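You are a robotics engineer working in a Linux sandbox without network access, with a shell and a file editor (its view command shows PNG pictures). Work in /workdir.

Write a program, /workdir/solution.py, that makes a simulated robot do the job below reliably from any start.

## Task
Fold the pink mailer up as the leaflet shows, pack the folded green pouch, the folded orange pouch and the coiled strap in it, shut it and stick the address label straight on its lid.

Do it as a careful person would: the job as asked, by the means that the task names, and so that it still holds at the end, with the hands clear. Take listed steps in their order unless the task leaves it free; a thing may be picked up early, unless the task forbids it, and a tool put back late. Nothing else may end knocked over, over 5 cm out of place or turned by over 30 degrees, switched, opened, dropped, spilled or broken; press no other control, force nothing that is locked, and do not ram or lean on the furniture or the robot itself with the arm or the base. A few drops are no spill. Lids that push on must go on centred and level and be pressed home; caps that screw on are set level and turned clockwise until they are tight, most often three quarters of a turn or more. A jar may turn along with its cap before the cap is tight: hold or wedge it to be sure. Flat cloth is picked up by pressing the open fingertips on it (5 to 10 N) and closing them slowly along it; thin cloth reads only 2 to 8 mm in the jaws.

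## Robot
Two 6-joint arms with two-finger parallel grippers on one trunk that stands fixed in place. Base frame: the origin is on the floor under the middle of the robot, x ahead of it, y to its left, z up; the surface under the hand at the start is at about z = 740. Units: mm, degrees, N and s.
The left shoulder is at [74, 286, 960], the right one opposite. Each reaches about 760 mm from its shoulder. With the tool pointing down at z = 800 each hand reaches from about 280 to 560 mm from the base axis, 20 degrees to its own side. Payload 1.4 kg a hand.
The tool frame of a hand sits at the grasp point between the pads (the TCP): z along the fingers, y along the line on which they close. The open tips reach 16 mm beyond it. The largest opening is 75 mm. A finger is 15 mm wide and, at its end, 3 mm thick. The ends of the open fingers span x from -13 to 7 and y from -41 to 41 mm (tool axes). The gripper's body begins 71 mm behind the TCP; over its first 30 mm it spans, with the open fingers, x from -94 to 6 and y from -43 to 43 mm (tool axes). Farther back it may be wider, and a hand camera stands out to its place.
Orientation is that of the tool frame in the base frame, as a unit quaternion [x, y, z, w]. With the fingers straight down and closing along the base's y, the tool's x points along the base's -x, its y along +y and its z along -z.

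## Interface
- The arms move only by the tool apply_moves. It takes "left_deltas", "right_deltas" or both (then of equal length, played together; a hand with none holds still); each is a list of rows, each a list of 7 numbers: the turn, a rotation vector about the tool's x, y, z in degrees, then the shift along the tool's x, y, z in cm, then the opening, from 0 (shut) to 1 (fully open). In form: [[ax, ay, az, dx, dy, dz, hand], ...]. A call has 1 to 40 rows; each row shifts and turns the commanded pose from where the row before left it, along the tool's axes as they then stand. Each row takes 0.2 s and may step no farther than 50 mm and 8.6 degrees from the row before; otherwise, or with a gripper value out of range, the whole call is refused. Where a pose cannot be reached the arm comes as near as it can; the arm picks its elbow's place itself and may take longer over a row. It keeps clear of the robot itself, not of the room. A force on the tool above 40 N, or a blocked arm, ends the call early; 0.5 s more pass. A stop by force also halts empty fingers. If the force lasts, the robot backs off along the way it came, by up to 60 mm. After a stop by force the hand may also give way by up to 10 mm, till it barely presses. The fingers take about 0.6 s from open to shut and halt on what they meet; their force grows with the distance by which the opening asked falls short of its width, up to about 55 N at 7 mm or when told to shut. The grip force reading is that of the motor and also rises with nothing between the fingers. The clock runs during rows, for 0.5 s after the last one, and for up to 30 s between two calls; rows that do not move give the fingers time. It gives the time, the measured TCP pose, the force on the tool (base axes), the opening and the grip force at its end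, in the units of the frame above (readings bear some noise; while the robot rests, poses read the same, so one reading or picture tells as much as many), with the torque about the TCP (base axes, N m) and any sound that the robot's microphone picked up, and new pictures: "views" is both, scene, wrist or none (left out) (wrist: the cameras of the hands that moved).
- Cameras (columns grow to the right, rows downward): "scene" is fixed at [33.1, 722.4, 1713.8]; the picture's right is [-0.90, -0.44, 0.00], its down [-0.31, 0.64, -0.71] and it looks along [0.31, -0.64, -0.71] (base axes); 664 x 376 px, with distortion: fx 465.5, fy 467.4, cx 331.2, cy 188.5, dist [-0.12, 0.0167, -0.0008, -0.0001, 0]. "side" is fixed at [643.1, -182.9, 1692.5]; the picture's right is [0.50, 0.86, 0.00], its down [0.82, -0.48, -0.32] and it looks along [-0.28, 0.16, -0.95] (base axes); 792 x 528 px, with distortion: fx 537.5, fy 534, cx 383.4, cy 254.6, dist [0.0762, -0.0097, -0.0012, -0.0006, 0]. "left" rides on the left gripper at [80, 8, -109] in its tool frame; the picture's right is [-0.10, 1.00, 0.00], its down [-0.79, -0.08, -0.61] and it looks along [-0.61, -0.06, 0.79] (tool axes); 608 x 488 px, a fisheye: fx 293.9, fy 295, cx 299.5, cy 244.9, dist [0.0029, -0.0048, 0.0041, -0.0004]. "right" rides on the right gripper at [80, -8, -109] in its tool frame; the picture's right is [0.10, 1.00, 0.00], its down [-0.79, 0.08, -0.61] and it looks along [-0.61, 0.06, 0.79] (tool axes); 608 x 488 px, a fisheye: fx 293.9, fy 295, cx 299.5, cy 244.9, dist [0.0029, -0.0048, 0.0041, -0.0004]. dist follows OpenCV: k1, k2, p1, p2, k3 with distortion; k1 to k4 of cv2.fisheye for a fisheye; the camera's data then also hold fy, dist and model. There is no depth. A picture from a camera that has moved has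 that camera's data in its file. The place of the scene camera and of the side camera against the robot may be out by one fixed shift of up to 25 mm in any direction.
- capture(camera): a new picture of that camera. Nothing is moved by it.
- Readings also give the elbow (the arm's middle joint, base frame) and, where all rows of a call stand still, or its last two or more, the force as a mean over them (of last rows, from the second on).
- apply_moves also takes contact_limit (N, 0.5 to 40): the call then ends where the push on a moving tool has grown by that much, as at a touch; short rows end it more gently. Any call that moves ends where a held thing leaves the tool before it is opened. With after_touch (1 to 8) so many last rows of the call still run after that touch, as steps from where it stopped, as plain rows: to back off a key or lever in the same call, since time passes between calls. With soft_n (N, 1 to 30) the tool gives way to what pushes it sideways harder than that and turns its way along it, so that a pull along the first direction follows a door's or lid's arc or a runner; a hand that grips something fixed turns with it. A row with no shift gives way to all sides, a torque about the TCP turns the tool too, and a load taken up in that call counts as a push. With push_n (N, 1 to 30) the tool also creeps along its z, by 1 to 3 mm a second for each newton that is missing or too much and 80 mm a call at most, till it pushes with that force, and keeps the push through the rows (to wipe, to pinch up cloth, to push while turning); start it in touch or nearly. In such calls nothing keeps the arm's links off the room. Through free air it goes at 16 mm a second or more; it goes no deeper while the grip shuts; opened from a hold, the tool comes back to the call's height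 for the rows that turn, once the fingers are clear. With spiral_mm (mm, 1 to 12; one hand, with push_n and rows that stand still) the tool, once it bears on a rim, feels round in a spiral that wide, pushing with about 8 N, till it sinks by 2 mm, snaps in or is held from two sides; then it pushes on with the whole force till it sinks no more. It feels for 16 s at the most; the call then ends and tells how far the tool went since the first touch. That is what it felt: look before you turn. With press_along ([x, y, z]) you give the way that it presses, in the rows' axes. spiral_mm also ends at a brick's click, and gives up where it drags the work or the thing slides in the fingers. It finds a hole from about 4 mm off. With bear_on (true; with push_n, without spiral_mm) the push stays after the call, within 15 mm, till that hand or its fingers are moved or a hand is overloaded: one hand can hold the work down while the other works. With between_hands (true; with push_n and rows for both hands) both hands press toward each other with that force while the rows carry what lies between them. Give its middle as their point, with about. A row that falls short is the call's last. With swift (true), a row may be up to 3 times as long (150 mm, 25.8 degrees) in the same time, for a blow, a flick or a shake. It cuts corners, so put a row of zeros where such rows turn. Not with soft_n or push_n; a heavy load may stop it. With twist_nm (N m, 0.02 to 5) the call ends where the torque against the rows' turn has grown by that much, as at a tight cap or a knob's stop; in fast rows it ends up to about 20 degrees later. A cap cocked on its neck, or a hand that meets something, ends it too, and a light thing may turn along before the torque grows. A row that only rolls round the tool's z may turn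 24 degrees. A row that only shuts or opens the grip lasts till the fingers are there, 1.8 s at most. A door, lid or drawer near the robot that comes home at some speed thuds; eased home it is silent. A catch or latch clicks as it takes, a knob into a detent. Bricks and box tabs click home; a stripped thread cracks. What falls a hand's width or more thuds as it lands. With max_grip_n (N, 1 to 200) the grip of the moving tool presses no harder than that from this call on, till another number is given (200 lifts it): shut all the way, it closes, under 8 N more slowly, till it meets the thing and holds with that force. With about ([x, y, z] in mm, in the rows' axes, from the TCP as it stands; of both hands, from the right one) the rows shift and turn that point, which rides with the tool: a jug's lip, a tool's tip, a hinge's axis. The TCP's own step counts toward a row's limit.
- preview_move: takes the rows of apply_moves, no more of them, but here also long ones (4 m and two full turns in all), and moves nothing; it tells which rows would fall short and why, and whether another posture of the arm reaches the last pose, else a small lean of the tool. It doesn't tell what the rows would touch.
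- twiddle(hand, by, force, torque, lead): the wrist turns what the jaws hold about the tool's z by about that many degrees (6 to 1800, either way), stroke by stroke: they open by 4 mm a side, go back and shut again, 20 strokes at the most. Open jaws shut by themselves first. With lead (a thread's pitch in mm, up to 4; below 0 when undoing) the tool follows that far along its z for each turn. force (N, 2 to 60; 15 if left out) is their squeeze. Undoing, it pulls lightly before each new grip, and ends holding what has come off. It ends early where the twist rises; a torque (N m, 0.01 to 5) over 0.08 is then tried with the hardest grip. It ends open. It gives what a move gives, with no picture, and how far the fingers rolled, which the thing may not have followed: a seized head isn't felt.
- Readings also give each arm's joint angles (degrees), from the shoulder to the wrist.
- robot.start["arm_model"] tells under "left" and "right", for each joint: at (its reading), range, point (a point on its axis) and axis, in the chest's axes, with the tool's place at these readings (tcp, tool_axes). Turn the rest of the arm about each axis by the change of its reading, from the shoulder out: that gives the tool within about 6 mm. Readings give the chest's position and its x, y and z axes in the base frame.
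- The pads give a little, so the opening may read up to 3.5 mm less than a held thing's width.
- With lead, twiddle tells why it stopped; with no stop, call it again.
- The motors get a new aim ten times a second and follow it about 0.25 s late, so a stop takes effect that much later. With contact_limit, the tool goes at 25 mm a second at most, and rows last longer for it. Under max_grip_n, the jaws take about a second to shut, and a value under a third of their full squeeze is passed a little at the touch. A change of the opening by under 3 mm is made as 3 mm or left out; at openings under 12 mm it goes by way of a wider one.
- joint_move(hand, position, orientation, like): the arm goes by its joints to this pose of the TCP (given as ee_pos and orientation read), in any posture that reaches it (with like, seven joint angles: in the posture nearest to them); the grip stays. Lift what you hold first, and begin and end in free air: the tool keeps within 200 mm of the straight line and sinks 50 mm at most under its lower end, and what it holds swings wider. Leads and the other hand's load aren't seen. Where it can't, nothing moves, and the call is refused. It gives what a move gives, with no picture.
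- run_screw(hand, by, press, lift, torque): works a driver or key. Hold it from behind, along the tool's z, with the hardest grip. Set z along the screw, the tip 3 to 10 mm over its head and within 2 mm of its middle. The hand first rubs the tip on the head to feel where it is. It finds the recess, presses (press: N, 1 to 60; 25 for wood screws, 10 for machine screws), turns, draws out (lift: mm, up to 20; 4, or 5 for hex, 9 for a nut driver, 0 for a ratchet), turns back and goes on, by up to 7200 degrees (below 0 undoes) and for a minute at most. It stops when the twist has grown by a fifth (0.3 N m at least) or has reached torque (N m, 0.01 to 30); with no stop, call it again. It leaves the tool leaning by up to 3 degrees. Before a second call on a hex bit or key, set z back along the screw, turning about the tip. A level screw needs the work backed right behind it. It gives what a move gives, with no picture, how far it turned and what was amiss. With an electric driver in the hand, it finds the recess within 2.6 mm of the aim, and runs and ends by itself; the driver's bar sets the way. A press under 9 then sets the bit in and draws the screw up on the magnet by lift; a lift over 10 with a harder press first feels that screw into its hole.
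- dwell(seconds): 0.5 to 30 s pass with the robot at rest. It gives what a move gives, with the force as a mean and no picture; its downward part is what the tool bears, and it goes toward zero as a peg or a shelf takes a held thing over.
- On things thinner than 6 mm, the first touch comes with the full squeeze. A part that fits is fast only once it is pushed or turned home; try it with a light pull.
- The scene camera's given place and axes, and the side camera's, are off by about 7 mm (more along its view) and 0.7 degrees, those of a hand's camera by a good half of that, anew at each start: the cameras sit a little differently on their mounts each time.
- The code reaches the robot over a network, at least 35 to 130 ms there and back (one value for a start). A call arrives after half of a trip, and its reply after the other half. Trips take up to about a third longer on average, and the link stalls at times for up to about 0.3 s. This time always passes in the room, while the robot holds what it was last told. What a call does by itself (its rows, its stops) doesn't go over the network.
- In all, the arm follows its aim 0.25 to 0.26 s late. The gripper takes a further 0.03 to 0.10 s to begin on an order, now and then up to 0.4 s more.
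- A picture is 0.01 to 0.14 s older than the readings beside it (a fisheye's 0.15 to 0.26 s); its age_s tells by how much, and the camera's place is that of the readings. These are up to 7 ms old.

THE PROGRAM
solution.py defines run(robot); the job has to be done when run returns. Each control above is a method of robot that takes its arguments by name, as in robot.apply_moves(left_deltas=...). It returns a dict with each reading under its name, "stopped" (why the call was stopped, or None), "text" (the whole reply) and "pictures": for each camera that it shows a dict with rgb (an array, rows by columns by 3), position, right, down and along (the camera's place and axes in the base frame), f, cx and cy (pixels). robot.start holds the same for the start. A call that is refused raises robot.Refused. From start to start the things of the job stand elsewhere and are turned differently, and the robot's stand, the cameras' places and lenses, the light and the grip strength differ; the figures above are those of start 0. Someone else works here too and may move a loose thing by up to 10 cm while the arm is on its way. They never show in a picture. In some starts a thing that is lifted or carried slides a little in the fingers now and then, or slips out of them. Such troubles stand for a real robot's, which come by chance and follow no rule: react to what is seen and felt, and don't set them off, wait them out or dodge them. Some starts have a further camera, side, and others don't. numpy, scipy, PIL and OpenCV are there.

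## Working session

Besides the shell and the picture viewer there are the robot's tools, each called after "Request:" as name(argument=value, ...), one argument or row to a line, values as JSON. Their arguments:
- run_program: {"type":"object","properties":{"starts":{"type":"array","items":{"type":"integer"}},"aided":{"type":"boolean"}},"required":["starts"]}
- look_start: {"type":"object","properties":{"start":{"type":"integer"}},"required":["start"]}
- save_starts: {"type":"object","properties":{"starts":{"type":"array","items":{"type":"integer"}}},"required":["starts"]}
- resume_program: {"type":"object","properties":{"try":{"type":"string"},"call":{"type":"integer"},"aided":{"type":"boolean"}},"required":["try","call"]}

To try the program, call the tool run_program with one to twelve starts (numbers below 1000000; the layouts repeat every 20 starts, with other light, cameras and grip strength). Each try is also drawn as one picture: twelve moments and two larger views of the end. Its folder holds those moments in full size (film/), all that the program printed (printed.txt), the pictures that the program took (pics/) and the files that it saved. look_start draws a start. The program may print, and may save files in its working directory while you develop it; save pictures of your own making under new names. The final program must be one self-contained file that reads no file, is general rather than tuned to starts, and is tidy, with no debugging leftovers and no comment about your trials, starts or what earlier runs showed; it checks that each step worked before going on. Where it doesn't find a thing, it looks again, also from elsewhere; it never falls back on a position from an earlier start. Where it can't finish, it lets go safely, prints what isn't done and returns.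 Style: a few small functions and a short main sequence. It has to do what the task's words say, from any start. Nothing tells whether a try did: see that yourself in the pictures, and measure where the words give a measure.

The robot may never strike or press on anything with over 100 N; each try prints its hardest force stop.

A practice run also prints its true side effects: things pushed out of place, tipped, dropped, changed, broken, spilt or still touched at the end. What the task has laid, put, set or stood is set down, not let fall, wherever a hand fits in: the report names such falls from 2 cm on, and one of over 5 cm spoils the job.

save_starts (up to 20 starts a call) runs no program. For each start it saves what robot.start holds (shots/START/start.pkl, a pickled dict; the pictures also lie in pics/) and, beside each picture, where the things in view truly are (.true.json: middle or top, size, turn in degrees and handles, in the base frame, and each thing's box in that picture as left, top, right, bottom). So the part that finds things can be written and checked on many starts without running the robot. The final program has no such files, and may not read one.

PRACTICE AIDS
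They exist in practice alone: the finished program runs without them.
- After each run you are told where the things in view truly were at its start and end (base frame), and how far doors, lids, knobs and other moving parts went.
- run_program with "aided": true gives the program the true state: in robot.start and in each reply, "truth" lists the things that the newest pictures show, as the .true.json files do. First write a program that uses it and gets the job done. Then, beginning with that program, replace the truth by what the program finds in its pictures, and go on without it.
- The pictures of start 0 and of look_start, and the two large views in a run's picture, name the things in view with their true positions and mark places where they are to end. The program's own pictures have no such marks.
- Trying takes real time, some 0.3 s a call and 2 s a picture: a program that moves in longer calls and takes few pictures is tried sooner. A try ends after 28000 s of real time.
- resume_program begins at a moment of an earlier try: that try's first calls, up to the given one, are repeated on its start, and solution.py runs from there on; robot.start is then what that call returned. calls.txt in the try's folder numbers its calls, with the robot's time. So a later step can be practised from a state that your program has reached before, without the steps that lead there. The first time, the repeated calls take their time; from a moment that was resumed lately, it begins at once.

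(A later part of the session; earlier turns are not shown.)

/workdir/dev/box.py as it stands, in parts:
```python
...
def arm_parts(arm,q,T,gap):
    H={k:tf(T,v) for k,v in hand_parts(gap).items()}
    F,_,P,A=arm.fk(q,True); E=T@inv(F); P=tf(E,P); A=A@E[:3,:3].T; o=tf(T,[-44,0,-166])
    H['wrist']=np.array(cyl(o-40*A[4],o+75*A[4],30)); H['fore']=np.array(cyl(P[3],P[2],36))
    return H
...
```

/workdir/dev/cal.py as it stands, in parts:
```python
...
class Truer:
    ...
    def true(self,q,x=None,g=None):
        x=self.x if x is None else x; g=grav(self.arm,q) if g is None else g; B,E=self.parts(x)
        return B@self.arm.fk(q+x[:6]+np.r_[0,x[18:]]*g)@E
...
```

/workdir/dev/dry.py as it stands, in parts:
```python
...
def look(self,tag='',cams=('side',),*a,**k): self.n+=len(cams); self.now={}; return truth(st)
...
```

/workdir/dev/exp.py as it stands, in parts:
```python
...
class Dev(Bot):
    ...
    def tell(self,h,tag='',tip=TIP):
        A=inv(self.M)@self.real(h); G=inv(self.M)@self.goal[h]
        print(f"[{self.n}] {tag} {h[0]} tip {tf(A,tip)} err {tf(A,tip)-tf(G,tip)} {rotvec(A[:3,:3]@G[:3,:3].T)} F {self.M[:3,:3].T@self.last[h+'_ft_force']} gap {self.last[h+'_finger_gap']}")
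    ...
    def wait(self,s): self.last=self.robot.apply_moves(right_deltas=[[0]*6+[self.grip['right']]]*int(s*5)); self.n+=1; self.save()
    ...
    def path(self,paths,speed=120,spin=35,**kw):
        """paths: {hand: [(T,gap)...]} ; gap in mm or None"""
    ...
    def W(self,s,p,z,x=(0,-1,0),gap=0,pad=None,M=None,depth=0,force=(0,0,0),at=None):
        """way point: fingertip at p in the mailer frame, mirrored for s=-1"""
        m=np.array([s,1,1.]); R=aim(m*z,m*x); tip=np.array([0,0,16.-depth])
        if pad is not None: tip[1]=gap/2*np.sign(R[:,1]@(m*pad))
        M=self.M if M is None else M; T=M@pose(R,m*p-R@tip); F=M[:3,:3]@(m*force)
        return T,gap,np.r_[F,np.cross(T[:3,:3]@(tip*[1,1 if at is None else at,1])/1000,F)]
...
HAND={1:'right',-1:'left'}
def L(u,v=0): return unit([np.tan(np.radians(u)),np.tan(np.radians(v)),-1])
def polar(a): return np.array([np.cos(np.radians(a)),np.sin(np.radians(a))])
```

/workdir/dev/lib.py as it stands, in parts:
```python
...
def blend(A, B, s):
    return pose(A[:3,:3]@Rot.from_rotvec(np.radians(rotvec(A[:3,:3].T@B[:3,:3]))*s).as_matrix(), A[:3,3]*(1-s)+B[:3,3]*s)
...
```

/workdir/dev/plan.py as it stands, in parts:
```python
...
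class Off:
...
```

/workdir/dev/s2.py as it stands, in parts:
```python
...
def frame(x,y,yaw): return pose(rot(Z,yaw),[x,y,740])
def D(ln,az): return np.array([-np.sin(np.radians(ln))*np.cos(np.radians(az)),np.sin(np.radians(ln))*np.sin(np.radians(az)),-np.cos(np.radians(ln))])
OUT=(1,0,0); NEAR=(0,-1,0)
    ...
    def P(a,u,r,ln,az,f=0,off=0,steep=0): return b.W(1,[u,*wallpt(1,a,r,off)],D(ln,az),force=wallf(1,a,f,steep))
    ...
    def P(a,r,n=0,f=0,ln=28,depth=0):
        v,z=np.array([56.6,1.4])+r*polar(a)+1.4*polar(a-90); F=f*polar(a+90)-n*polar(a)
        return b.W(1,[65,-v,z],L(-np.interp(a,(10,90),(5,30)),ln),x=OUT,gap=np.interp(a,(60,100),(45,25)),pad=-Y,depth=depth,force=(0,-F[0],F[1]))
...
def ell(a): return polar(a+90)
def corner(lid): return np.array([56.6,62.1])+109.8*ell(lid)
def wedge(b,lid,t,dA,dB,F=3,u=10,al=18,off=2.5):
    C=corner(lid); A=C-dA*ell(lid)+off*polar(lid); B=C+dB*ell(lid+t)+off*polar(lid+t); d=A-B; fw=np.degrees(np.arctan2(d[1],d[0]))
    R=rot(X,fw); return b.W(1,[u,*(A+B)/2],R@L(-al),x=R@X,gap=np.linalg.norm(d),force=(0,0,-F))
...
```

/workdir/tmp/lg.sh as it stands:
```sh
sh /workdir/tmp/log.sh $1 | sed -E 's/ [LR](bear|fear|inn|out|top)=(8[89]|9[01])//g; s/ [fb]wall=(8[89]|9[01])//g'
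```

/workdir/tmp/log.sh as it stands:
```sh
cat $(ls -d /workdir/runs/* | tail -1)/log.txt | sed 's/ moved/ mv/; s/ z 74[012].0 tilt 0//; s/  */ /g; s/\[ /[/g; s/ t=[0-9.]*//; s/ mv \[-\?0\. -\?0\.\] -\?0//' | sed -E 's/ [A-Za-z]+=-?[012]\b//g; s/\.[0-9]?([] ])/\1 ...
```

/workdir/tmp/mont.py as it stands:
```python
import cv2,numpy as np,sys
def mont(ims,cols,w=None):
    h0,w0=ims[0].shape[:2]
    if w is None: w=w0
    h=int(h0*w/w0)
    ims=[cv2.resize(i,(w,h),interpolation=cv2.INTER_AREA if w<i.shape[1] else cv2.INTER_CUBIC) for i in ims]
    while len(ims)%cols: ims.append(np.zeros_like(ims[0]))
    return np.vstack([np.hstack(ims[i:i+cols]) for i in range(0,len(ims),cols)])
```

```bash
cd /workdir
cat >> dev/s2.py <<'E'
def home(b):
    h='right'; G=lambda *a,**k:wedge(b,*a,**k)
    b.path({h:[G(72,112,35,28,3.2),G(77,106,33,21,3.4)]},20); b.tell(h); b.look('77',(h,),True)
    A=lambda l,f,fw,off=2.5,g=60:b.W(1,[10,*(corner(l)-30*ell(l)+off*polar(l))],rot(X,fw)@L(-18),x=OUT,gap=g,pad=Y,force=(0,0,-f))
    b.path({h:[A(77,3.2,20,g=50),A(78,3.2,0,g=50)]},20); b.tell(h); b.look('open',(h,),True)
    b.path({h:[A(84,3.5,-5,g=50),A(90,4,-5,g=50)]},20); b.tell(h); b.look('4N',(h,),True)
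    b.path({h:[A(90,14,-5,g=50)]},30); b.tell(h); b.wait(3); b.look('14N',(h,),True)
    b.path({h:[A(90,0,-5,g=50),A(90,0,-5,60,50)]}); b.look('rest',(h,),True); b.wait(6); b.look('later',(h,'side'),True)
E
cat > solution.py <<'E'
import sys; sys.path.insert(0,'/workdir/dev')
from s2 import *
@safe
def run(robot):
    b=Dev(robot,('065_start1',269)); A=b.ang; A.update(back=89,front=89,Lbear=90,Rbear=90,Lfear=90,Rfear=90,Lout=90,Ltop=90,Linn=90,Rout=90,Rtop=90,Rinn=90,Lwing=93,Rwing=93,tuck=95,lid=85)
    home(b)
E
python dev/dry.py 1
```

```text
dry done 283
```

Request:
resume_program(
  try="065_start1",
  call=269,
  aided=true,
)

```text
start 1: the program ran to its end; ended at 527 s after 14 calls; force stops 0; side effects: none; picture: runs/066_start1/film.png
truly, at the start (base frame, mm): pink mailer middle [390.0, 30.0, 741.0], turned -79.0 degrees; folded green pouch middle [590.0, -368.0, 749.0], turned -75.0 degrees; pink mailer inside top [394.0, 31.0, 743.0], turned -79.0 degrees; folded orange pouch middle [447.0, -394.0, 749.0], turned 95.0 degrees; coiled strap middle [584.0, -140.0, 749.0], turned -96.0 degrees; address label middle [617.0, 230.0, 815.0], turned -74.0 degrees; pink mailer left inner wall middle [353.0, 220.0, 741.0], turned to 0.0 degrees (shut 90.0, open 0.0); pink mailer left wall top middle [359.0, 188.0, 741.0], turned to 0.0 degrees (shut 90.0, open 0.0); pink mailer left outer wall middle [366.0, 154.0, 741.0], turned to -0.0 degrees (shut 90.0, open 0.0); pink mailer left front ear middle [283.0, 129.0, 741.0], turned to -0.0 degrees (shut 90.0, open 0.0); pink mailer left back ear middle [452.0, 162.0, 741.0], turned to 0.0 degrees (shut 90.0, open 0.0); pink mailer left lid wing middle [539.0, 168.0, 741.0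], turned to 0.0 degrees (shut 90.0, open 0.0)
truly, at the end (base frame, mm): pink mailer middle [373.0, 5.0, 741.0], turned -94.0 degrees; folded green pouch middle [590.0, -368.0, 749.0], turned -75.0 degrees; folded orange pouch middle [447.0, -394.0, 749.0], turned 95.0 degrees; coiled strap middle [484.0, -491.0, 749.0], turned -134.0 degrees; address label middle [617.0, 230.0, 815.0], turned -74.0 degrees; pink mailer lid middle [373.0, 5.0, 800.0], turned to 91.1 degrees (shut 90.0, open 0.0); pink mailer front wall middle [316.0, 8.0, 772.0], turned to 89.1 degrees (shut 90.0, open 0.0); pink mailer tuck flap middle [319.0, 8.0, 771.0], turned to 88.5 degrees (shut 90.0, open 0.0); pink mailer right wall top middle [367.0, -88.0, 803.0], turned to 90.1 degrees (shut 90.0, open 0.0); pink mailer right lid wing middle [368.0, -79.0, 778.0], turned to 92.7 degrees (shut 90.0, open 0.0); pink mailer right front ear middle [335.0, -86.0, 771.0], turned to 89.5 degrees (shut 90.0, open 0.0); pink mailer right inner wall middle [367.0, -84.0, 773.0], turned to 89.2 degrees (shut 90.0, open 0.0); pink mailer right outer wall middle [367.0, -91.0, 772.0], turned to 89.5 degrees (shut 90.0, open 0.0); pink mailer left wall top middle [379.0, 97.0, 803.0], turned to 88.2 degrees (shut 90.0, open 0.0); pink mailer back wall middle [428.0, 1.0, 772.0], turned to 91.3 degrees (shut 90.0, open 0.0); pink mailer right back ear middle [398.0, -90.0, 770.0], turned to 89.5 degrees (shut 90.0, open 0.0)
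truly, parts that move: pink mailer left inner wall turns from 90 (shut) to 0 (open) degrees: 0 at the start, 0 to 91.1 on the way, 91.1 at the end; pink mailer left wall top turns from 90 (shut) to 0 (open) degrees: 0 at the start, 0 to 88.2 on the way, 88.2 at the end; pink mailer left outer wall turns from 90 (shut) to 0 (open) degrees: -0 at the start, -0 to 89.6 on the way, 89.6 at the end; pink mailer left front ear turns from 90 (shut) to 0 (open) degrees: -0 at the start, -0 to -0 on the way, -0 at the end; pink mailer left back ear turns from 90 (shut) to 0 (open) degrees: 0 at the start, 0 to 0 on the way, 0 at the end; pink mailer left lid wing turns from 90 (shut) to 0 (open) degrees: 0 at the start, 0 to 94.5 on the way, 94.4 at the end; pink mailer front wall turns from 90 (shut) to 0 (open) degrees: 90.2 at the start, 89.1 to 90.2 on the way, 89.1 at the end; pink mailer tuck flap turns from 90 (shut) to 0 (open) degrees: 58.2 at the start, 58.2 to 142.7 on the way, 88.5 at the end
```

```bash
cd /workdir; sh tmp/lg.sh; python tmp/show.py last all 0-999 3 450
```

```text
[270] r tip [12 -33 73] err [2 0 -0] [0 -0 0] F [1 -1 3] gap 36.3
[271] 77 mv [0 -2] 0 | Lwing=94 lid=74 Rwing=93 tuck=116
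[272] r tip [13 -45 78] err [3 0 -3 ] [0 -0 -0] F [2 -2 2] gap 50.3
[273] open mv [2 -10 ] -1 | Lwing=94 lid=76 Rwing=93 tuck=100
[274] r tip [12 -46 65] err [2 1 -1] [0 -0 0] F [-1 1 3] gap 50.3
[275] 4N mv [2 -8] -1 | lid=89 Rwing=93 tuck=90
[276] r tip [12 -42 60] err [2 5 -6 ] [1 -0 0] F [0 -0 14] gap 50.3
[278] 14N mv [1 -1] -1 | lid=91 Rwing=93 tuck=88
[280] rest mv [0 -1 ] 0 | lid=91 Rwing=93 tuck=88
[283] later | lid=91 Rwing=93 tuck=88
/workdir/runs/066_start1 7
```

View /workdir/tmp/o.png

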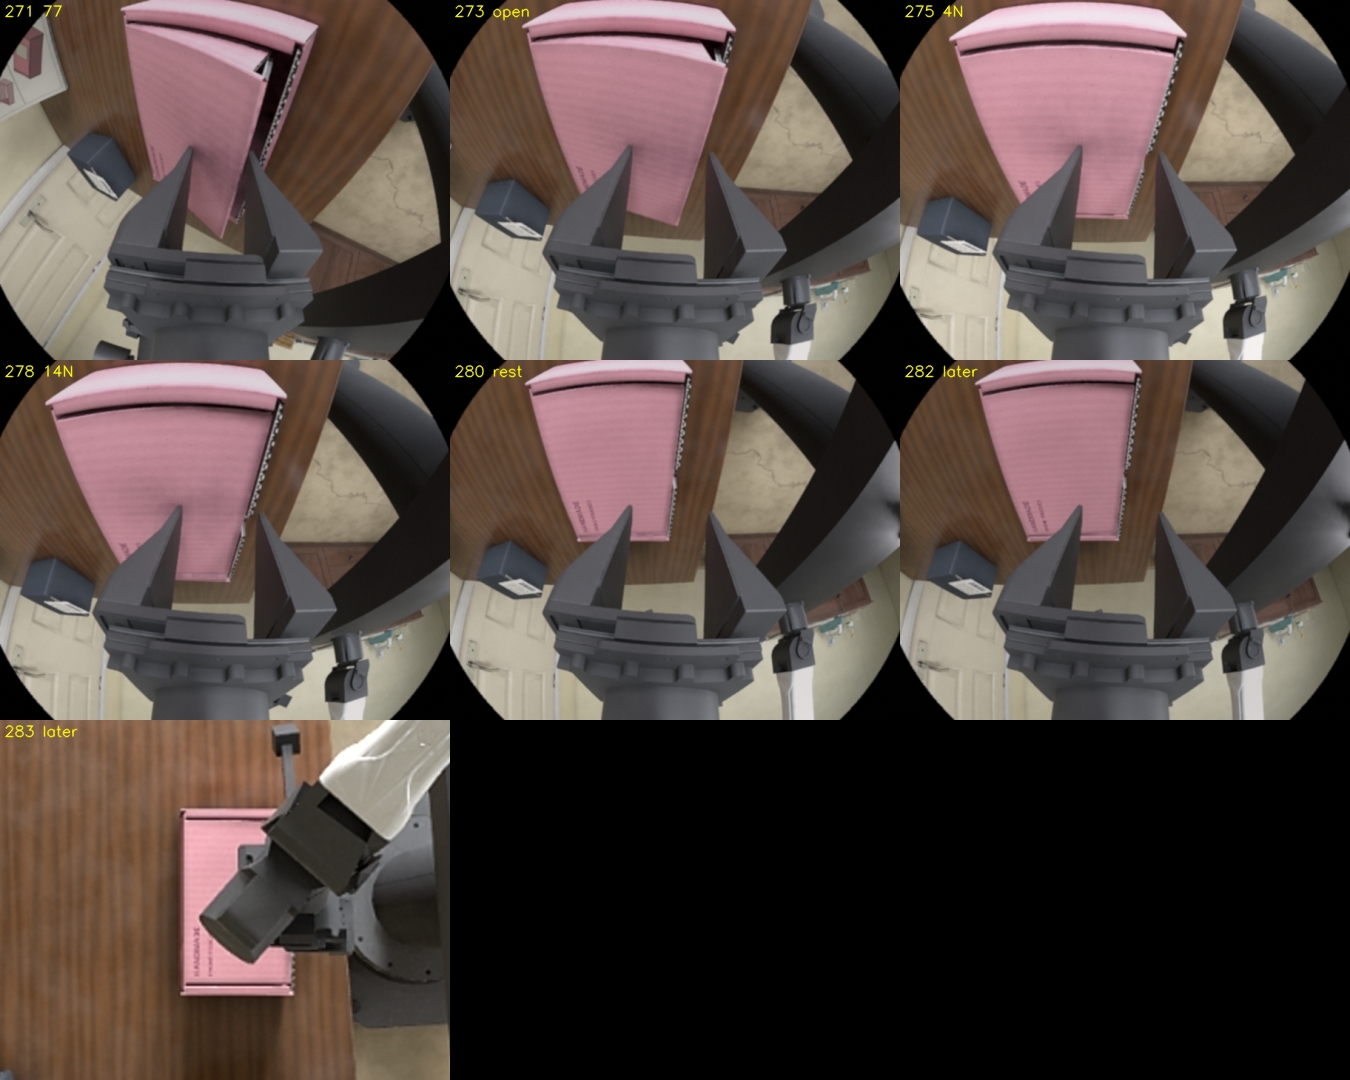

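View /workdir/runs/066_start1/film.png

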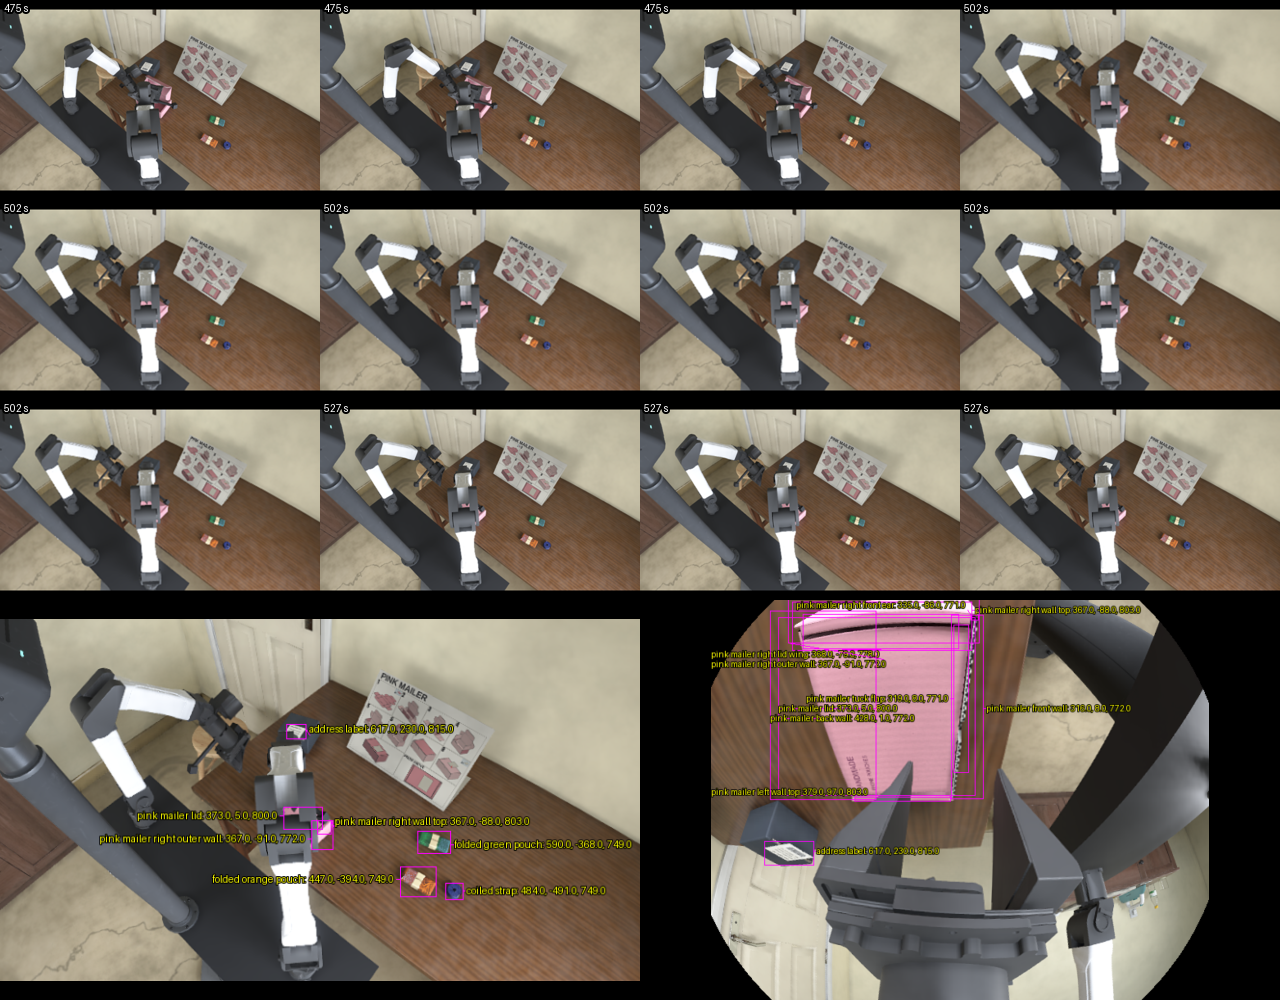

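```bash
cd /workdir
python - <<'E'
import json,glob
for s in range(20):
    d=json.load(open(sorted(glob.glob(f'shots/{s}/pics/*side.true.json'))[0])); d=d if isinstance(d,list) else d.get('things',d)
    if s==1:
        for t in d:
            if 'wall' not in t['name'] and 'ear' not in t['name']: print(t)
    print(s,' | '.join(f"{t['name'].split()[-2][:3]} {t['centre'][0]:.0f},{t['centre'][1]:.0f},{t['yaw']:.0f}" for t in d if t['name'] in('pink mailer','address label','folded green pouch','folded orange pouch','coiled strap')))
E
ls tmp; ls shots/1 shots/1/pics
```

```text
0 pin 322,18,-101 | gre 537,-334,-61 | ora 294,-346,-180 | coi 521,-231,83 | add 503,215,-86
{'name': 'pink mailer', 'centre': [390.0, 30.0, 741.0], 'size': [191.0, 113.0, 3.0], 'yaw': -79.0, 'tilt': 0, 'foot_top_z': [740.0, 743.0], 'box': [382, 239, 458, 340]}
{'name': 'folded green pouch', 'centre': [590.0, -368.0, 749.0], 'size': [96.0, 46.0, 18.0], 'yaw': -75.0, 'tilt': 0, 'foot_top_z': [740.0, 758.0], 'box': [298, 85, 331, 133]}
{'name': 'pink mailer inside', 'top': [394.0, 31.0, 743.0], 'size': [147.0, 86.0], 'yaw': -79.0}
{'name': 'folded orange pouch', 'centre': [447.0, -394.0, 749.0], 'size': [96.0, 46.0, 18.0], 'yaw': 95.0, 'tilt': 0, 'foot_top_z': [740.0, 758.0], 'box': [367, 70, 394, 117]}
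{'name': 'coiled strap', 'centre': [584.0, -140.0, 749.0], 'size': [41.0, 39.0, 18.0], 'yaw': -96.0, 'tilt': 0, 'foot_top_z': [740.0, 758.0], 'box': [312, 205, 333, 226]}
{'name': 'address label', 'centre': [617.0, 230.0, 815.0], 'size': [60.0, 80.0, 0.0], 'yaw': -74.0, 'tilt': 0, 'foot_top_z': [815.0, 816.0], 'box': [287, 377, 337, 422]}
{'name': 'pink mailer left lid wing', 'centre': [539.0, 168.0, 741.0], 'handles': [[547.0, 191.0, 741.0]], 'moves': 'turns', 'axis': [0.98, 0.19, 0.0], 'pivot': [541.0, 145.0, 741.0], 'now': 0.0, 'shut_open': [90.0, 0.0], 'box': [327, 342, 375, 377]}
1 pin 390,30,-79 | gre 590,-368,-75 | ora 447,-394,95 | coi 584,-140,-96 | add 617,230,-74
2 pin 386,62,-87 | gre 393,-261,-82 | ora 282,-381,-125 | coi 514,-123,172 | add 563,319,-85
3 pin 331,190,-98 | gre 597,-19,33 | ora 414,-257,73 | coi 288,-168,-82 | add 636,461,-56
4 pin 447,64,-76 | gre 686,-60,18 | ora 635,-327,23 | coi 368,-267,-122 | add 580,397,-115
5 pin 429,-98,22 | gre 445,-383,-138 | ora 319,-340,15 | coi 621,-200,158 | add 398,289,-101
6 pin 347,92,-85 | gre 486,-96,-116 | ora 464,-235,79 | coi 638,-176,63 | add 532,389,-86
7 pin 373,73,-71 | gre 603,-192,157 | ora 429,-267,166 | coi 681,-70,79 | add 565,396,-108
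8 pin 270,82,-106 | gre 364,-282,103 | ora 226,-296,157 | coi 231,-198,-46 | add 428,273,-83
9 pin 310,214,-94 | gre 414,-67,-103 | ora 514,-87,99 | coi 216,-46,-65 | add 409,485,-86
10 pin 313,71,-98 | gre 635,-221,103 | ora 494,-282,-168 | coi 522,-165,-100 | add 445,348,-122
11 pin 441,37,-71 | gre 677,-193,-27 | ora 480,-387,-152 | coi 487,-268,-118 | add 625,338,-78
12 pin 342,41,-82 | gre 376,-414,169 | ora 498,-323,3 | coi 363,-241,-155 | add 516,321,-85
13 pin 328,44,-49 | gre 425,-292,-15 | ora 245,-319,27 | coi 283,-223,-165 | add 467,376,-89
14 pin 431,176,-72 | gre 508,-114,164 | ora 662,-55,115 | coi 311,-196,137 | add 676,428,-87
15 pin 380,85,-78 | gre 600,-187,40 | ora 467,-198,-178 | coi 599,-76,105 | add 617,423,-97
16 pin 354,82,-103 | gre 510,-167,-38 | ora 474,-340,120 | coi 265,-231,19 | add 471,352,-121
17 pin 432,53,-83 | gre 533,-237,-147 | ora 525,-388,-115 | coi 322,-145,-45 | add 642,353,-117
18 pin 214,204,-100 | gre 400,-127,40 | ora 253,-200,75 | coi 281,-27,30 | add 400,443,-69
19 pin 395,160,-99 | gre 588,-133,-104 | ora 592,-265,10 | coi 493,-86,62 | add 516,347,-54
cal.pkl
cam.py
dry_start1
ff.py
lay.py
leaf.png
lg.sh
log.sh
m_scene.png
m_side.png
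mont.py
new.py
o.png
o2.png
ortho.png
p1.py
p2.py
show.py
st.py
t1.py
t2.py
t3.py
t4.py
t5.py
t6.py
t7.py
t8.py
zoom.py
shots/1:
pics
start.pkl

shots/1/pics:
000_left.json
000_left.png
000_left.true.json
000_right.json
000_right.png
000_right.true.json
000_scene.json
000_scene.png
000_scene.true.json
000_side.json
000_side.png
000_side.true.json
```

View /workdir/tmp/leaf.png

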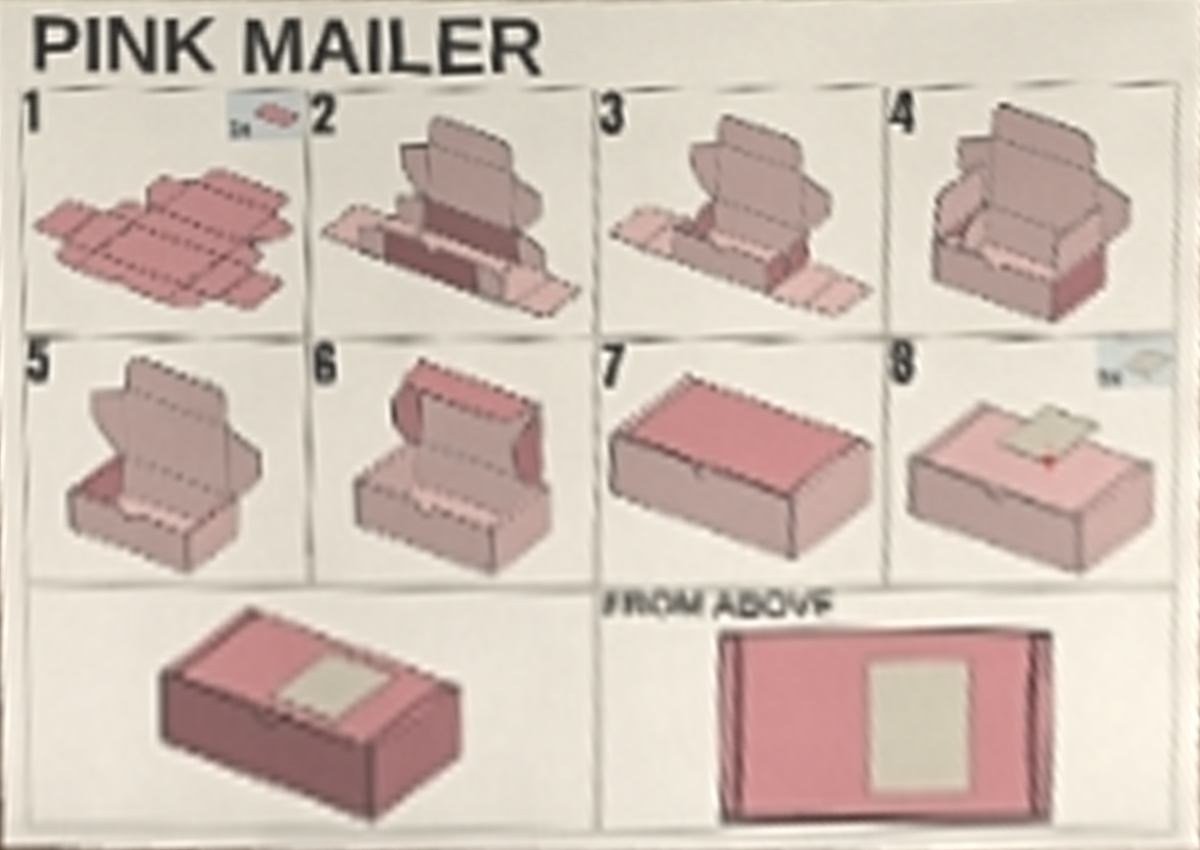

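```bash
cd /workdir; cat > tmp/p3.py <<'E'
import sys,json; sys.path.insert(0,'/workdir/dev')
from plan import *
from s2 import frame
o=Off()
def test(s,M,p,pitch,x):
    w=o.W(s,p,[0,*polar(-pitch)],x=x,gap=20,M=M); best=None
    for q0 in (None,[0,30,90,0,90,90],[0,30,90,0,90,-90]):
        q,m=o.arm[HAND[s]].ik(w[0],q0)
        if best is None or m>best[1]: best=(q,m)
    q,m=best; H=arm_parts(o.arm[HAND[s]],q,w[0],20)
    return f"{m:4.0f}/{min(V[:,0].min() for k,V in H.items() if k!='fore'):3.0f}",q
for s in range(20):
    d=json.load(open(sorted(glob.glob(f'shots/{s}/pics/*side.true.json'))[0])); d=d if isinstance(d,list) else d.get('things',d)
    t=[t for t in d if t['name']=='address label'][0]; M=frame(*t['centre'][:2],t['yaw'])
    print(s,t['centre'][:2],t['yaw'],' | '.join(' '.join(test(-1,M,[0,-28,75],p,x)[0] for p in(10,20,30,40)) for x in((1,0,0),(-1,0,0))))
for G in((400,10,-90),(440,10,-90),(440,60,-105),(440,60,-120),(480,60,-105)):
    M=frame(*G); print(G,' | '.join(' '.join(test(-1,M,[-19,-28,68],p,x)[0] for p in(10,20,30,40)) for x in((1,0,0),(-1,0,0))),test(-1,M,[-19,-28,68],25,(1,0,0))[1],test(-1,M,[-19,-28,68],25,(-1,0,0))[1])
E
python tmp/p3.py
```

```text
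0 [503.0, 215.0] -86.0  -10/264   13/266   31/275   37/291 |  -23/258    1/259   20/269   18/285
1 [617.0, 230.0] -74.0   18/393   39/395   50/404   54/420 |    6/370   17/371   13/380   10/396
2 [563.0, 319.0] -85.0   -7/325   14/327   34/336   35/352 |   -9/318   12/319   30/329   30/344
3 [636.0, 461.0] -56.0   21/427   40/429   45/435   48/445 |   12/404   20/404   17/412   15/424
4 [580.0, 397.0] -115.0    9/336    7/337   -0/346   -5/360 |   26/372   36/373   43/380   50/391
5 [398.0, 289.0] -101.0  -71/151  -48/152   -4/162    2/177 |  -51/167  -21/169    3/178    9/194
6 [532.0, 389.0] -86.0  -15/293    7/295   27/305   27/319 |  -10/287   12/289   33/298   39/315
7 [565.0, 396.0] -108.0   -0/318   13/319    7/328    3/343 |   16/344   39/346   48/355   55/371
8 [428.0, 273.0] -83.0  -36/192   -8/193   10/203   16/219 |  -55/182  -29/183    3/193    8/208
9 [409.0, 485.0] -86.0  -36/170   -8/172   10/182    7/198 |  -11/164   18/168   25/178   31/194
10 [445.0, 348.0] -122.0  -12/205   -6/207  -13/216  -16/231 |   18/236   26/238   34/244   44/254
11 [625.0, 338.0] -78.0    9/396   28/397   37/407   39/422 |    4/378   23/379   25/389   25/403
12 [516.0, 321.0] -85.0  -18/278    4/280   26/289   32/305 |  -20/271    2/272   24/282   30/297
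13 [467.0, 376.0] -89.0  -36/225  -11/227   13/237   19/252 |  -24/224    1/226   19/235   25/251
14 [676.0, 428.0] -87.0   17/436   26/438   25/448   24/463 |   21/432   34/433   37/443   39/459
15 [617.0, 423.0] -97.0    7/371   20/372   16/381   14/397 |   17/381   37/383   46/392   50/408
16 [471.0, 352.0] -121.0   -9/230   -2/232   -9/240  -13/255 |   18/262   28/264   36/270   45/280
17 [642.0, 353.0] -117.0   16/400   11/401    5/409    0/424 |   31/433   42/435   47/442   54/452
18 [400.0, 443.0] -69.0  -51/187  -25/188    4/197   10/211 |  -48/156  -21/159    6/168   11/181
19 [516.0, 347.0] -54.0    9/308   34/310   45/316   51/325 |  -11/284   10/285    4/293    1/305
(400, 10, -90)   21/158   27/162   36/174   45/191 |    5/158   -5/161  -12/172  -16/188 [ 67.4  42.6 118.3 -20.5 146.8 -44.6] [ 60.9  35.  140.7 -42.  142.4 127.1]
(440, 10, -90)   26/198   31/201   39/212   47/229 |    5/198    2/201   -6/211  -11/227 [ 62.1  45.  114.9 -25.  143.2 -51.5] [ 54.7  37.7 136.3 -45.1 137.7 120.8]
(440, 60, -105)   -6/190   18/193   35/203   41/218 |  -21/212    2/214   16/223   13/238 [ 54.7  38.  141.6 -58.3 125.4 -70.7] [ 39.6  37.  153.3 -73.2 112.1 100.9]
(440, 60, -120)  -20/196    3/198   25/206   31/219 |  -24/221   -2/223   22/230   28/240 [ 47.5  37.6 151.3 -72.9 105.8 -82.4] [ 28.4  37.8 154.2 -77.1  88.5  89.3]
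(480, 60, -105)   -1/230   20/232   41/242   47/257 |  -13/252    8/254   18/263   16/278 [ 49.1  40.2 135.7 -56.5 120.5 -74.1] [ 34.6  38.4 145.8 -68.  107.7  98.5]
```

```bash
cd /workdir; cat >> dev/s2.py <<'E'
def lab(b,M,v,z,gap,p=30,u=0,x=(1,0,0),be=0,force=(0,0,0)):
    R=rot(X,-p)@rot(Z,be); return b.W(-1,[-u,v,z],R@Y,x=R@np.array(x,float),gap=gap,M=M,force=force)
def label(b,p=30):
    h='left'; t=b.look('l',('side',))['address label']; M=frame(*t['centre'][:2],t['yaw']); K=lambda *a,**k:lab(b,M,*a,p=p,**k)
    def say(tag):
        T=b.look(tag,(h,),only=()); print('   ',{k:v for k,v in T.get('address label',{}).items() if k not in('name','box')})
    b.path({'right':[b.W(1,[170,-20,170],D(25,50))]})
    b.path({h:[b.W(-1,[200,-20,170],L(-10,20),x=OUT),K(-75,130,24)]}); say('over'); b.path({h:[K(-60,78,24),K(-29,75,24)]},50); b.tell(h); say('in')
    b.path({h:[K(-29,75,0)]*4},max_grip_n=30); b.tell(h); say('pinch')
    b.path({h:[K(-31,90,0)]},20); b.tell(h); say('15')
    b.path({h:[K(-35,115,0)]},20); b.tell(h); say('40')
    b.path({h:[K(-45,150,0)]},40); b.tell(h); say('75'); b.look('x',('scene','side'))
E
cat > solution.py <<'E'
import sys; sys.path.insert(0,'/workdir/dev')
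from s2 import *
@safe
def run(robot):
    b=Dev(robot,('066_start1',283)); A=b.ang; A.update(back=89,front=89,Lbear=90,Rbear=90,Lfear=90,Rfear=90,Lout=90,Ltop=90,Linn=90,Rout=90,Rtop=90,Rinn=90,Lwing=93,Rwing=93,tuck=90,lid=90)
    label(b)
E
python dev/dry.py 1
```

```text
    {'centre': [617.0, 230.0, 815.0], 'size': [60.0, 80.0, 0.0], 'yaw': -74.0, 'tilt': 0, 'foot_top_z': [815.0, 816.0]}
    {'centre': [617.0, 230.0, 815.0], 'size': [60.0, 80.0, 0.0], 'yaw': -74.0, 'tilt': 0, 'foot_top_z': [815.0, 816.0]}
    {'centre': [617.0, 230.0, 815.0], 'size': [60.0, 80.0, 0.0], 'yaw': -74.0, 'tilt': 0, 'foot_top_z': [815.0, 816.0]}
    {'centre': [617.0, 230.0, 815.0], 'size': [60.0, 80.0, 0.0], 'yaw': -74.0, 'tilt': 0, 'foot_top_z': [815.0, 816.0]}
    {'centre': [617.0, 230.0, 815.0], 'size': [60.0, 80.0, 0.0], 'yaw': -74.0, 'tilt': 0, 'foot_top_z': [815.0, 816.0]}
    {'centre': [617.0, 230.0, 815.0], 'size': [60.0, 80.0, 0.0], 'yaw': -74.0, 'tilt': 0, 'foot_top_z': [815.0, 816.0]}
dry done 299
```

Request:
resume_program(
  try="066_start1",
  call=283,
  aided=true,
)

```text
start 1: the program ran to its end; ended at 546 s after 16 calls; force stops 0; side effects: post label is still touched; picture: runs/067_start1/film.png
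truly, at the start (base frame, mm): pink mailer middle [390.0, 30.0, 741.0], turned -79.0 degrees; folded green pouch middle [590.0, -368.0, 749.0], turned -75.0 degrees; pink mailer inside top [394.0, 31.0, 743.0], turned -79.0 degrees; folded orange pouch middle [447.0, -394.0, 749.0], turned 95.0 degrees; coiled strap middle [584.0, -140.0, 749.0], turned -96.0 degrees; address label middle [617.0, 230.0, 815.0], turned -74.0 degrees; pink mailer left inner wall middle [353.0, 220.0, 741.0], turned to 0.0 degrees (shut 90.0, open 0.0); pink mailer left wall top middle [359.0, 188.0, 741.0], turned to 0.0 degrees (shut 90.0, open 0.0); pink mailer left outer wall middle [366.0, 154.0, 741.0], turned to -0.0 degrees (shut 90.0, open 0.0); pink mailer left front ear middle [283.0, 129.0, 741.0], turned to -0.0 degrees (shut 90.0, open 0.0); pink mailer left back ear middle [452.0, 162.0, 741.0], turned to 0.0 degrees (shut 90.0, open 0.0); pink mailer left lid wing middle [539.0, 168.0, 741.0], turned to 0.0 degrees (shut 90.0, open 0.0)
truly, at the end (base frame, mm): pink mailer middle [373.0, 5.0, 741.0], turned -94.0 degrees; folded green pouch middle [590.0, -368.0, 749.0], turned -75.0 degrees; pink mailer inside top [377.0, 4.0, 743.0], turned -94.0 degrees; folded orange pouch middle [447.0, -394.0, 749.0], turned 95.0 degrees; coiled strap middle [484.0, -491.0, 749.0], turned -134.0 degrees; address label middle [598.0, 226.0, 871.0], turned -74.0 degrees; pink mailer right wall top middle [367.0, -88.0, 803.0], turned to 90.1 degrees (shut 90.0, open 0.0); label feeder middle [658.0, 242.0, 777.0], turned -74.0 degrees; pink mailer right outer wall middle [367.0, -91.0, 772.0], turned to 89.5 degrees (shut 90.0, open 0.0); pink mailer right lid wing middle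 [368.0, -79.0, 778.0], turned to 92.7 degrees (shut 90.0, open 0.0); pink mailer right inner wall middle [367.0, -84.0, 773.0], turned to 89.2 degrees (shut 90.0, open 0.0); pink mailer lid middle [373.0, 5.0, 800.0], turned to 91.1 degrees (shut 90.0, open 0.0); pink mailer front wall middle [316.0, 8.0, 772.0], turned to 89.1 degrees (shut 90.0, open 0.0); pink mailer tuck flap middle [319.0, 8.0, 771.0], turned to 88.5 degrees (shut 90.0, open 0.0); pink mailer left wall top middle [379.0, 97.0, 803.0], turned to 88.2 degrees (shut 90.0, open 0.0); pink mailer back wall middle [428.0, 1.0, 772.0], turned to 91.3 degrees (shut 90.0, open 0.0)
truly, parts that move: pink mailer left inner wall turns from 90 (shut) to 0 (open) degrees: 0 at the start, 0 to 91.1 on the way, 91.1 at the end; pink mailer left wall top turns from 90 (shut) to 0 (open) degrees: 0 at the start, 0 to 88.2 on the way, 88.2 at the end; pink mailer left outer wall turns from 90 (shut) to 0 (open) degrees: -0 at the start, -0 to 89.5 on the way, 89.5 at the end; pink mailer left front ear turns from 90 (shut) to 0 (open) degrees: -0 at the start, -0 to -0 on the way, -0 at the end; pink mailer left back ear turns from 90 (shut) to 0 (open) degrees: 0 at the start, 0 to 0 on the way, 0 at the end; pink mailer left lid wing turns from 90 (shut) to 0 (open) degrees: 0 at the start, 0 to 94.4 on the way, 94.4 at the end; pink mailer tuck flap turns from 90 (shut) to 0 (open) degrees: 117.3 at the start, 88.4 to 117.3 on the way, 88.5 at the end; pink mailer lid turns from 90 (shut) to 0 (open) degrees: 63.6 at the start, 63.6 to 91.2 on the way, 91.1 at the end
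```

```bash
cd /workdir; cat runs/067*/log.txt; python tmp/show.py last left,scene 0-999 3 500
```

```text
[284] l t=526.6 moved [0. 0.] 0 z 741.0 tilt 0 | bwall=91 fwall=89 Lwing=94 Ltop=88 lid=91 Rfear=90 Rinn=89 Rwing=93 Rout=90 Rtop=90 tuck=88
[287] over t=535.5 moved [0. 0.] 0 z 741.0 tilt 0 | 
    {'centre': [617.0, 230.0, 815.0], 'size': [60.0, 80.0, 0.0], 'yaw': -74.0, 'tilt': 1, 'foot_top_z': [815.0, 816.0]}
[288]  l tip [-232.6  198.2   76.9] err [-1.1 -2.3  1.9] [0.1 0.3 0.4] F [-0.2 -3.7  1.3] gap 24.1
[289] in t=538.2 moved [0. 0.] 0 z 741.0 tilt 0 | 
    {'centre': [617.0, 230.0, 815.0], 'size': [60.0, 80.0, 0.0], 'yaw': -74.0, 'tilt': 1, 'foot_top_z': [815.0, 816.0]}
[290]  l tip [-232.7  201.3   81.2] err [-1.2  0.8  6.2] [1.3 0.6 0.8] F [ 1.1 -0.5  0.9] gap 0.4
[291] pinch t=540.5 moved [0. 0.] 0 z 741.0 tilt 0 | 
    {'centre': [619.0, 230.0, 822.0], 'size': [60.0, 80.0, 0.0], 'yaw': -74.0, 'tilt': 0, 'foot_top_z': [815.0, 829.0]}
[292]  l tip [-233.4  197.1   87.8] err [-2.5 -1.4 -2.2] [-0.3  0.8  0.4] F [-1.4 -0.6 -0.7] gap 0.4
[293] 15 t=542.0 moved [0. 0.] 0 z 741.0 tilt 0 | 
    {'centre': [615.0, 231.0, 825.0], 'size': [60.0, 80.0, 0.0], 'yaw': -74.0, 'tilt': 12, 'foot_top_z': [815.0, 835.0]}
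[294]  l tip [-232.   193.6  112.5] err [-2.5 -1.2 -2.5] [-0.5  0.8  0.2] F [ 0.4  0.7 -1.4] gap 0.4
[295] 40 t=544.1 moved [0. 0.] 0 z 741.0 tilt 0 | 
    {'centre': [608.0, 231.0, 837.0], 'size': [60.0, 80.0, 0.0], 'yaw': -74.0, 'tilt': 33, 'foot_top_z': [815.0, 859.0]}
[296]  l tip [-227.3  184.3  147.6] err [-1.2 -1.1 -2.4] [-0.3  0.4 -0. ] F [ 0.3  1.8 -0.3] gap 0.4
[297] 75 t=545.8 moved [0. 0.] 0 z 741.0 tilt 0 | 
    {'centre': [598.0, 226.0, 871.0], 'size': [60.0, 80.0, 0.0], 'yaw': -74.0, 'tilt': 35, 'foot_top_z': [848.0, 894.0]}
[299] x t=545.8 moved [0. 0.] 0 z 741.0 tilt 0 | fwall=89 Ltop=88 lid=91 Rfear=90 Rinn=89 Rwing=93 Rout=90 Rtop=90 tuck=88
/workdir/runs/067_start1 7
```

View /workdir/tmp/o.png

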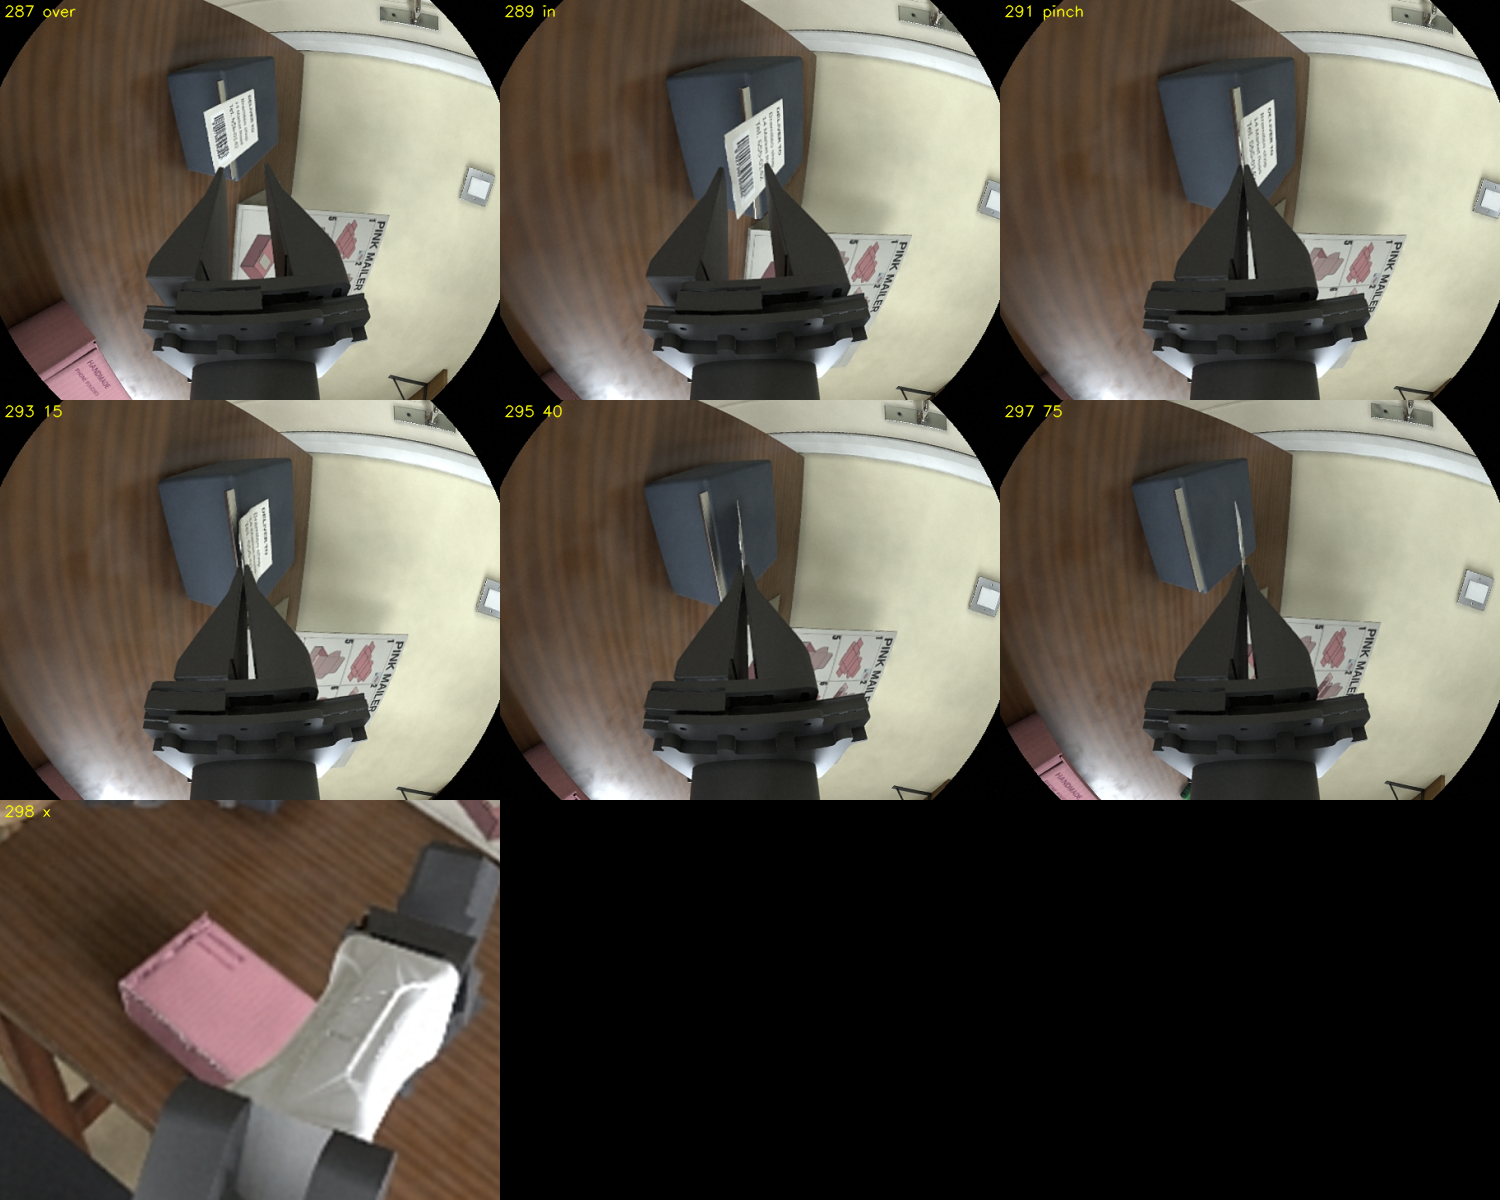

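```bash
cd /workdir
cat >> dev/s2.py <<'E'
def nudge(b,G):
    h='right'; P=lambda v,z,M:b.W(1,[0,v,z],L(0,12),x=NEAR,gap=75,M=M)
    b.path({h:[P(-75,110,b.M),P(-72,28,b.M)]}); b.path({h:[P(-63,28,blend(b.M,G,t)) for t in(0,.5,1)]},50); b.M=G
    b.path({h:[P(-75,30,G),P(-75,120,G)]}); b.look('nudged',(h,),True)
def stick(b,p=32):
    h='left'; K=lambda *a,**k:lab(b,b.M,*a,p=p,u=19,**k)
    def say(tag,c=h):
        T=b.look(tag,(c,),only=()); t=T.get('address label'); print('   ',t and (tf(inv(b.M),t['centre']),t['yaw'],t['tilt'],t['foot_top_z']))
    R=lambda u,v,z,f=0:b.W(1,[u,v,z],L(-28,12),x=OUT,force=(0,0,-f))
    b.path({'right':[R(130,30,130)]}); b.path({h:[K(-15,150,0),K(-15,112,0)]}); say('over')
    b.path({h:[K(-15,101,0),K(-21,88,0),K(-26,76,0),K(-27,68,0)]},20); b.tell(h); say('down')
    b.path({'right':[R(25,25,90),R(25,25,70)]}); b.path({'right':[R(25,25,61),R(25,25,61,8)]},30); b.tell('right'); say('held')
    b.path({h:[K(-26,70,8),K(-25,72,12)]},20); b.tell(h); say('open')
    b.path({h:[K(-60,72,12)]},20); b.tell(h); say('out')
    b.path({h:[K(-70,120,12),b.W(-1,[170,-20,150],L(-10,20),x=OUT)]}); say('away','right')
    b.path({'right':[R(25,25,61),R(25,25,120)]}); say('free','right'); b.wait(4); say('later','right')
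E
cat > solution.py <<'E'
import sys; sys.path.insert(0,'/workdir/dev')
from s2 import *
@safe
def run(robot):
    b=Dev(robot,('067_start1',299)); A=b.ang; A.update(back=89,front=89,Lbear=90,Rbear=90,Lfear=90,Rfear=90,Lout=90,Ltop=90,Linn=90,Rout=90,Rtop=90,Rinn=90,Lwing=93,Rwing=93,tuck=90,lid=90)
    nudge(b,frame(430,5,-92)); stick(b)
E
python dev/dry.py 1 | grep -v 'array'
```

```text
dry done 321
   HIT 300 rows 12 r:front/fin+1-6@11 r:lid/fin+1-6@11 r:tuck/fin+1-5@11
   HIT 301 rows 7 r:front/fin+1-6@1 r:lid/fin+1-7@1 r:tuck/fin+1-7@1
   HIT 305 rows 14 ARMS/body|body+2@10
   DRY 305 rows 14 {'arms': (11, 10)}
   DRY 309 rows 6 {'arms': (18, 5)}
   DRY 310 rows 5 {'arms': (-19, 4)}
   DRY 312 rows 2 {'arms': (-27, 1)}
   DRY 314 rows 9 {'arms': (-23, 0)}
   HIT 316 rows 12 ARMS/fin+1|body+12@7
   DRY 316 rows 12 {'arms': (-9, 3)}
```

```bash
cd /workdir; sed -i "s/P=lambda v,z,M:b.W(1,\[0,v,z\],L(0,12),x=NEAR,gap=75,M=M)/P=lambda v,z,M:b.W(1,[8,v+3,z],L(-12,22),x=OUT,gap=0,M=M)/; s/R=lambda u,v,z,f=0:b.W(1,\[u,v,z\],L(-28,12),x=OUT/R=lambda u,v,z,f=0:b.W(1,[u,v,z],L(-35,-5),x=OUT/; s/R(130,30,130)/R(150,40,110)/" dev/s2.py; python dev/dry.py 1 | grep -v 'array'
```

```text
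dry done 321
   HIT 301 rows 7 r:front/fin-1-7@1 r:lid/fin+1-8@4 r:tuck/fin+1-4@4
   DRY 310 rows 5 {'arms': (14, 4)}
   DRY 312 rows 2 {'arms': (7, 1)}
   DRY 314 rows 9 {'arms': (11, 0)}
```

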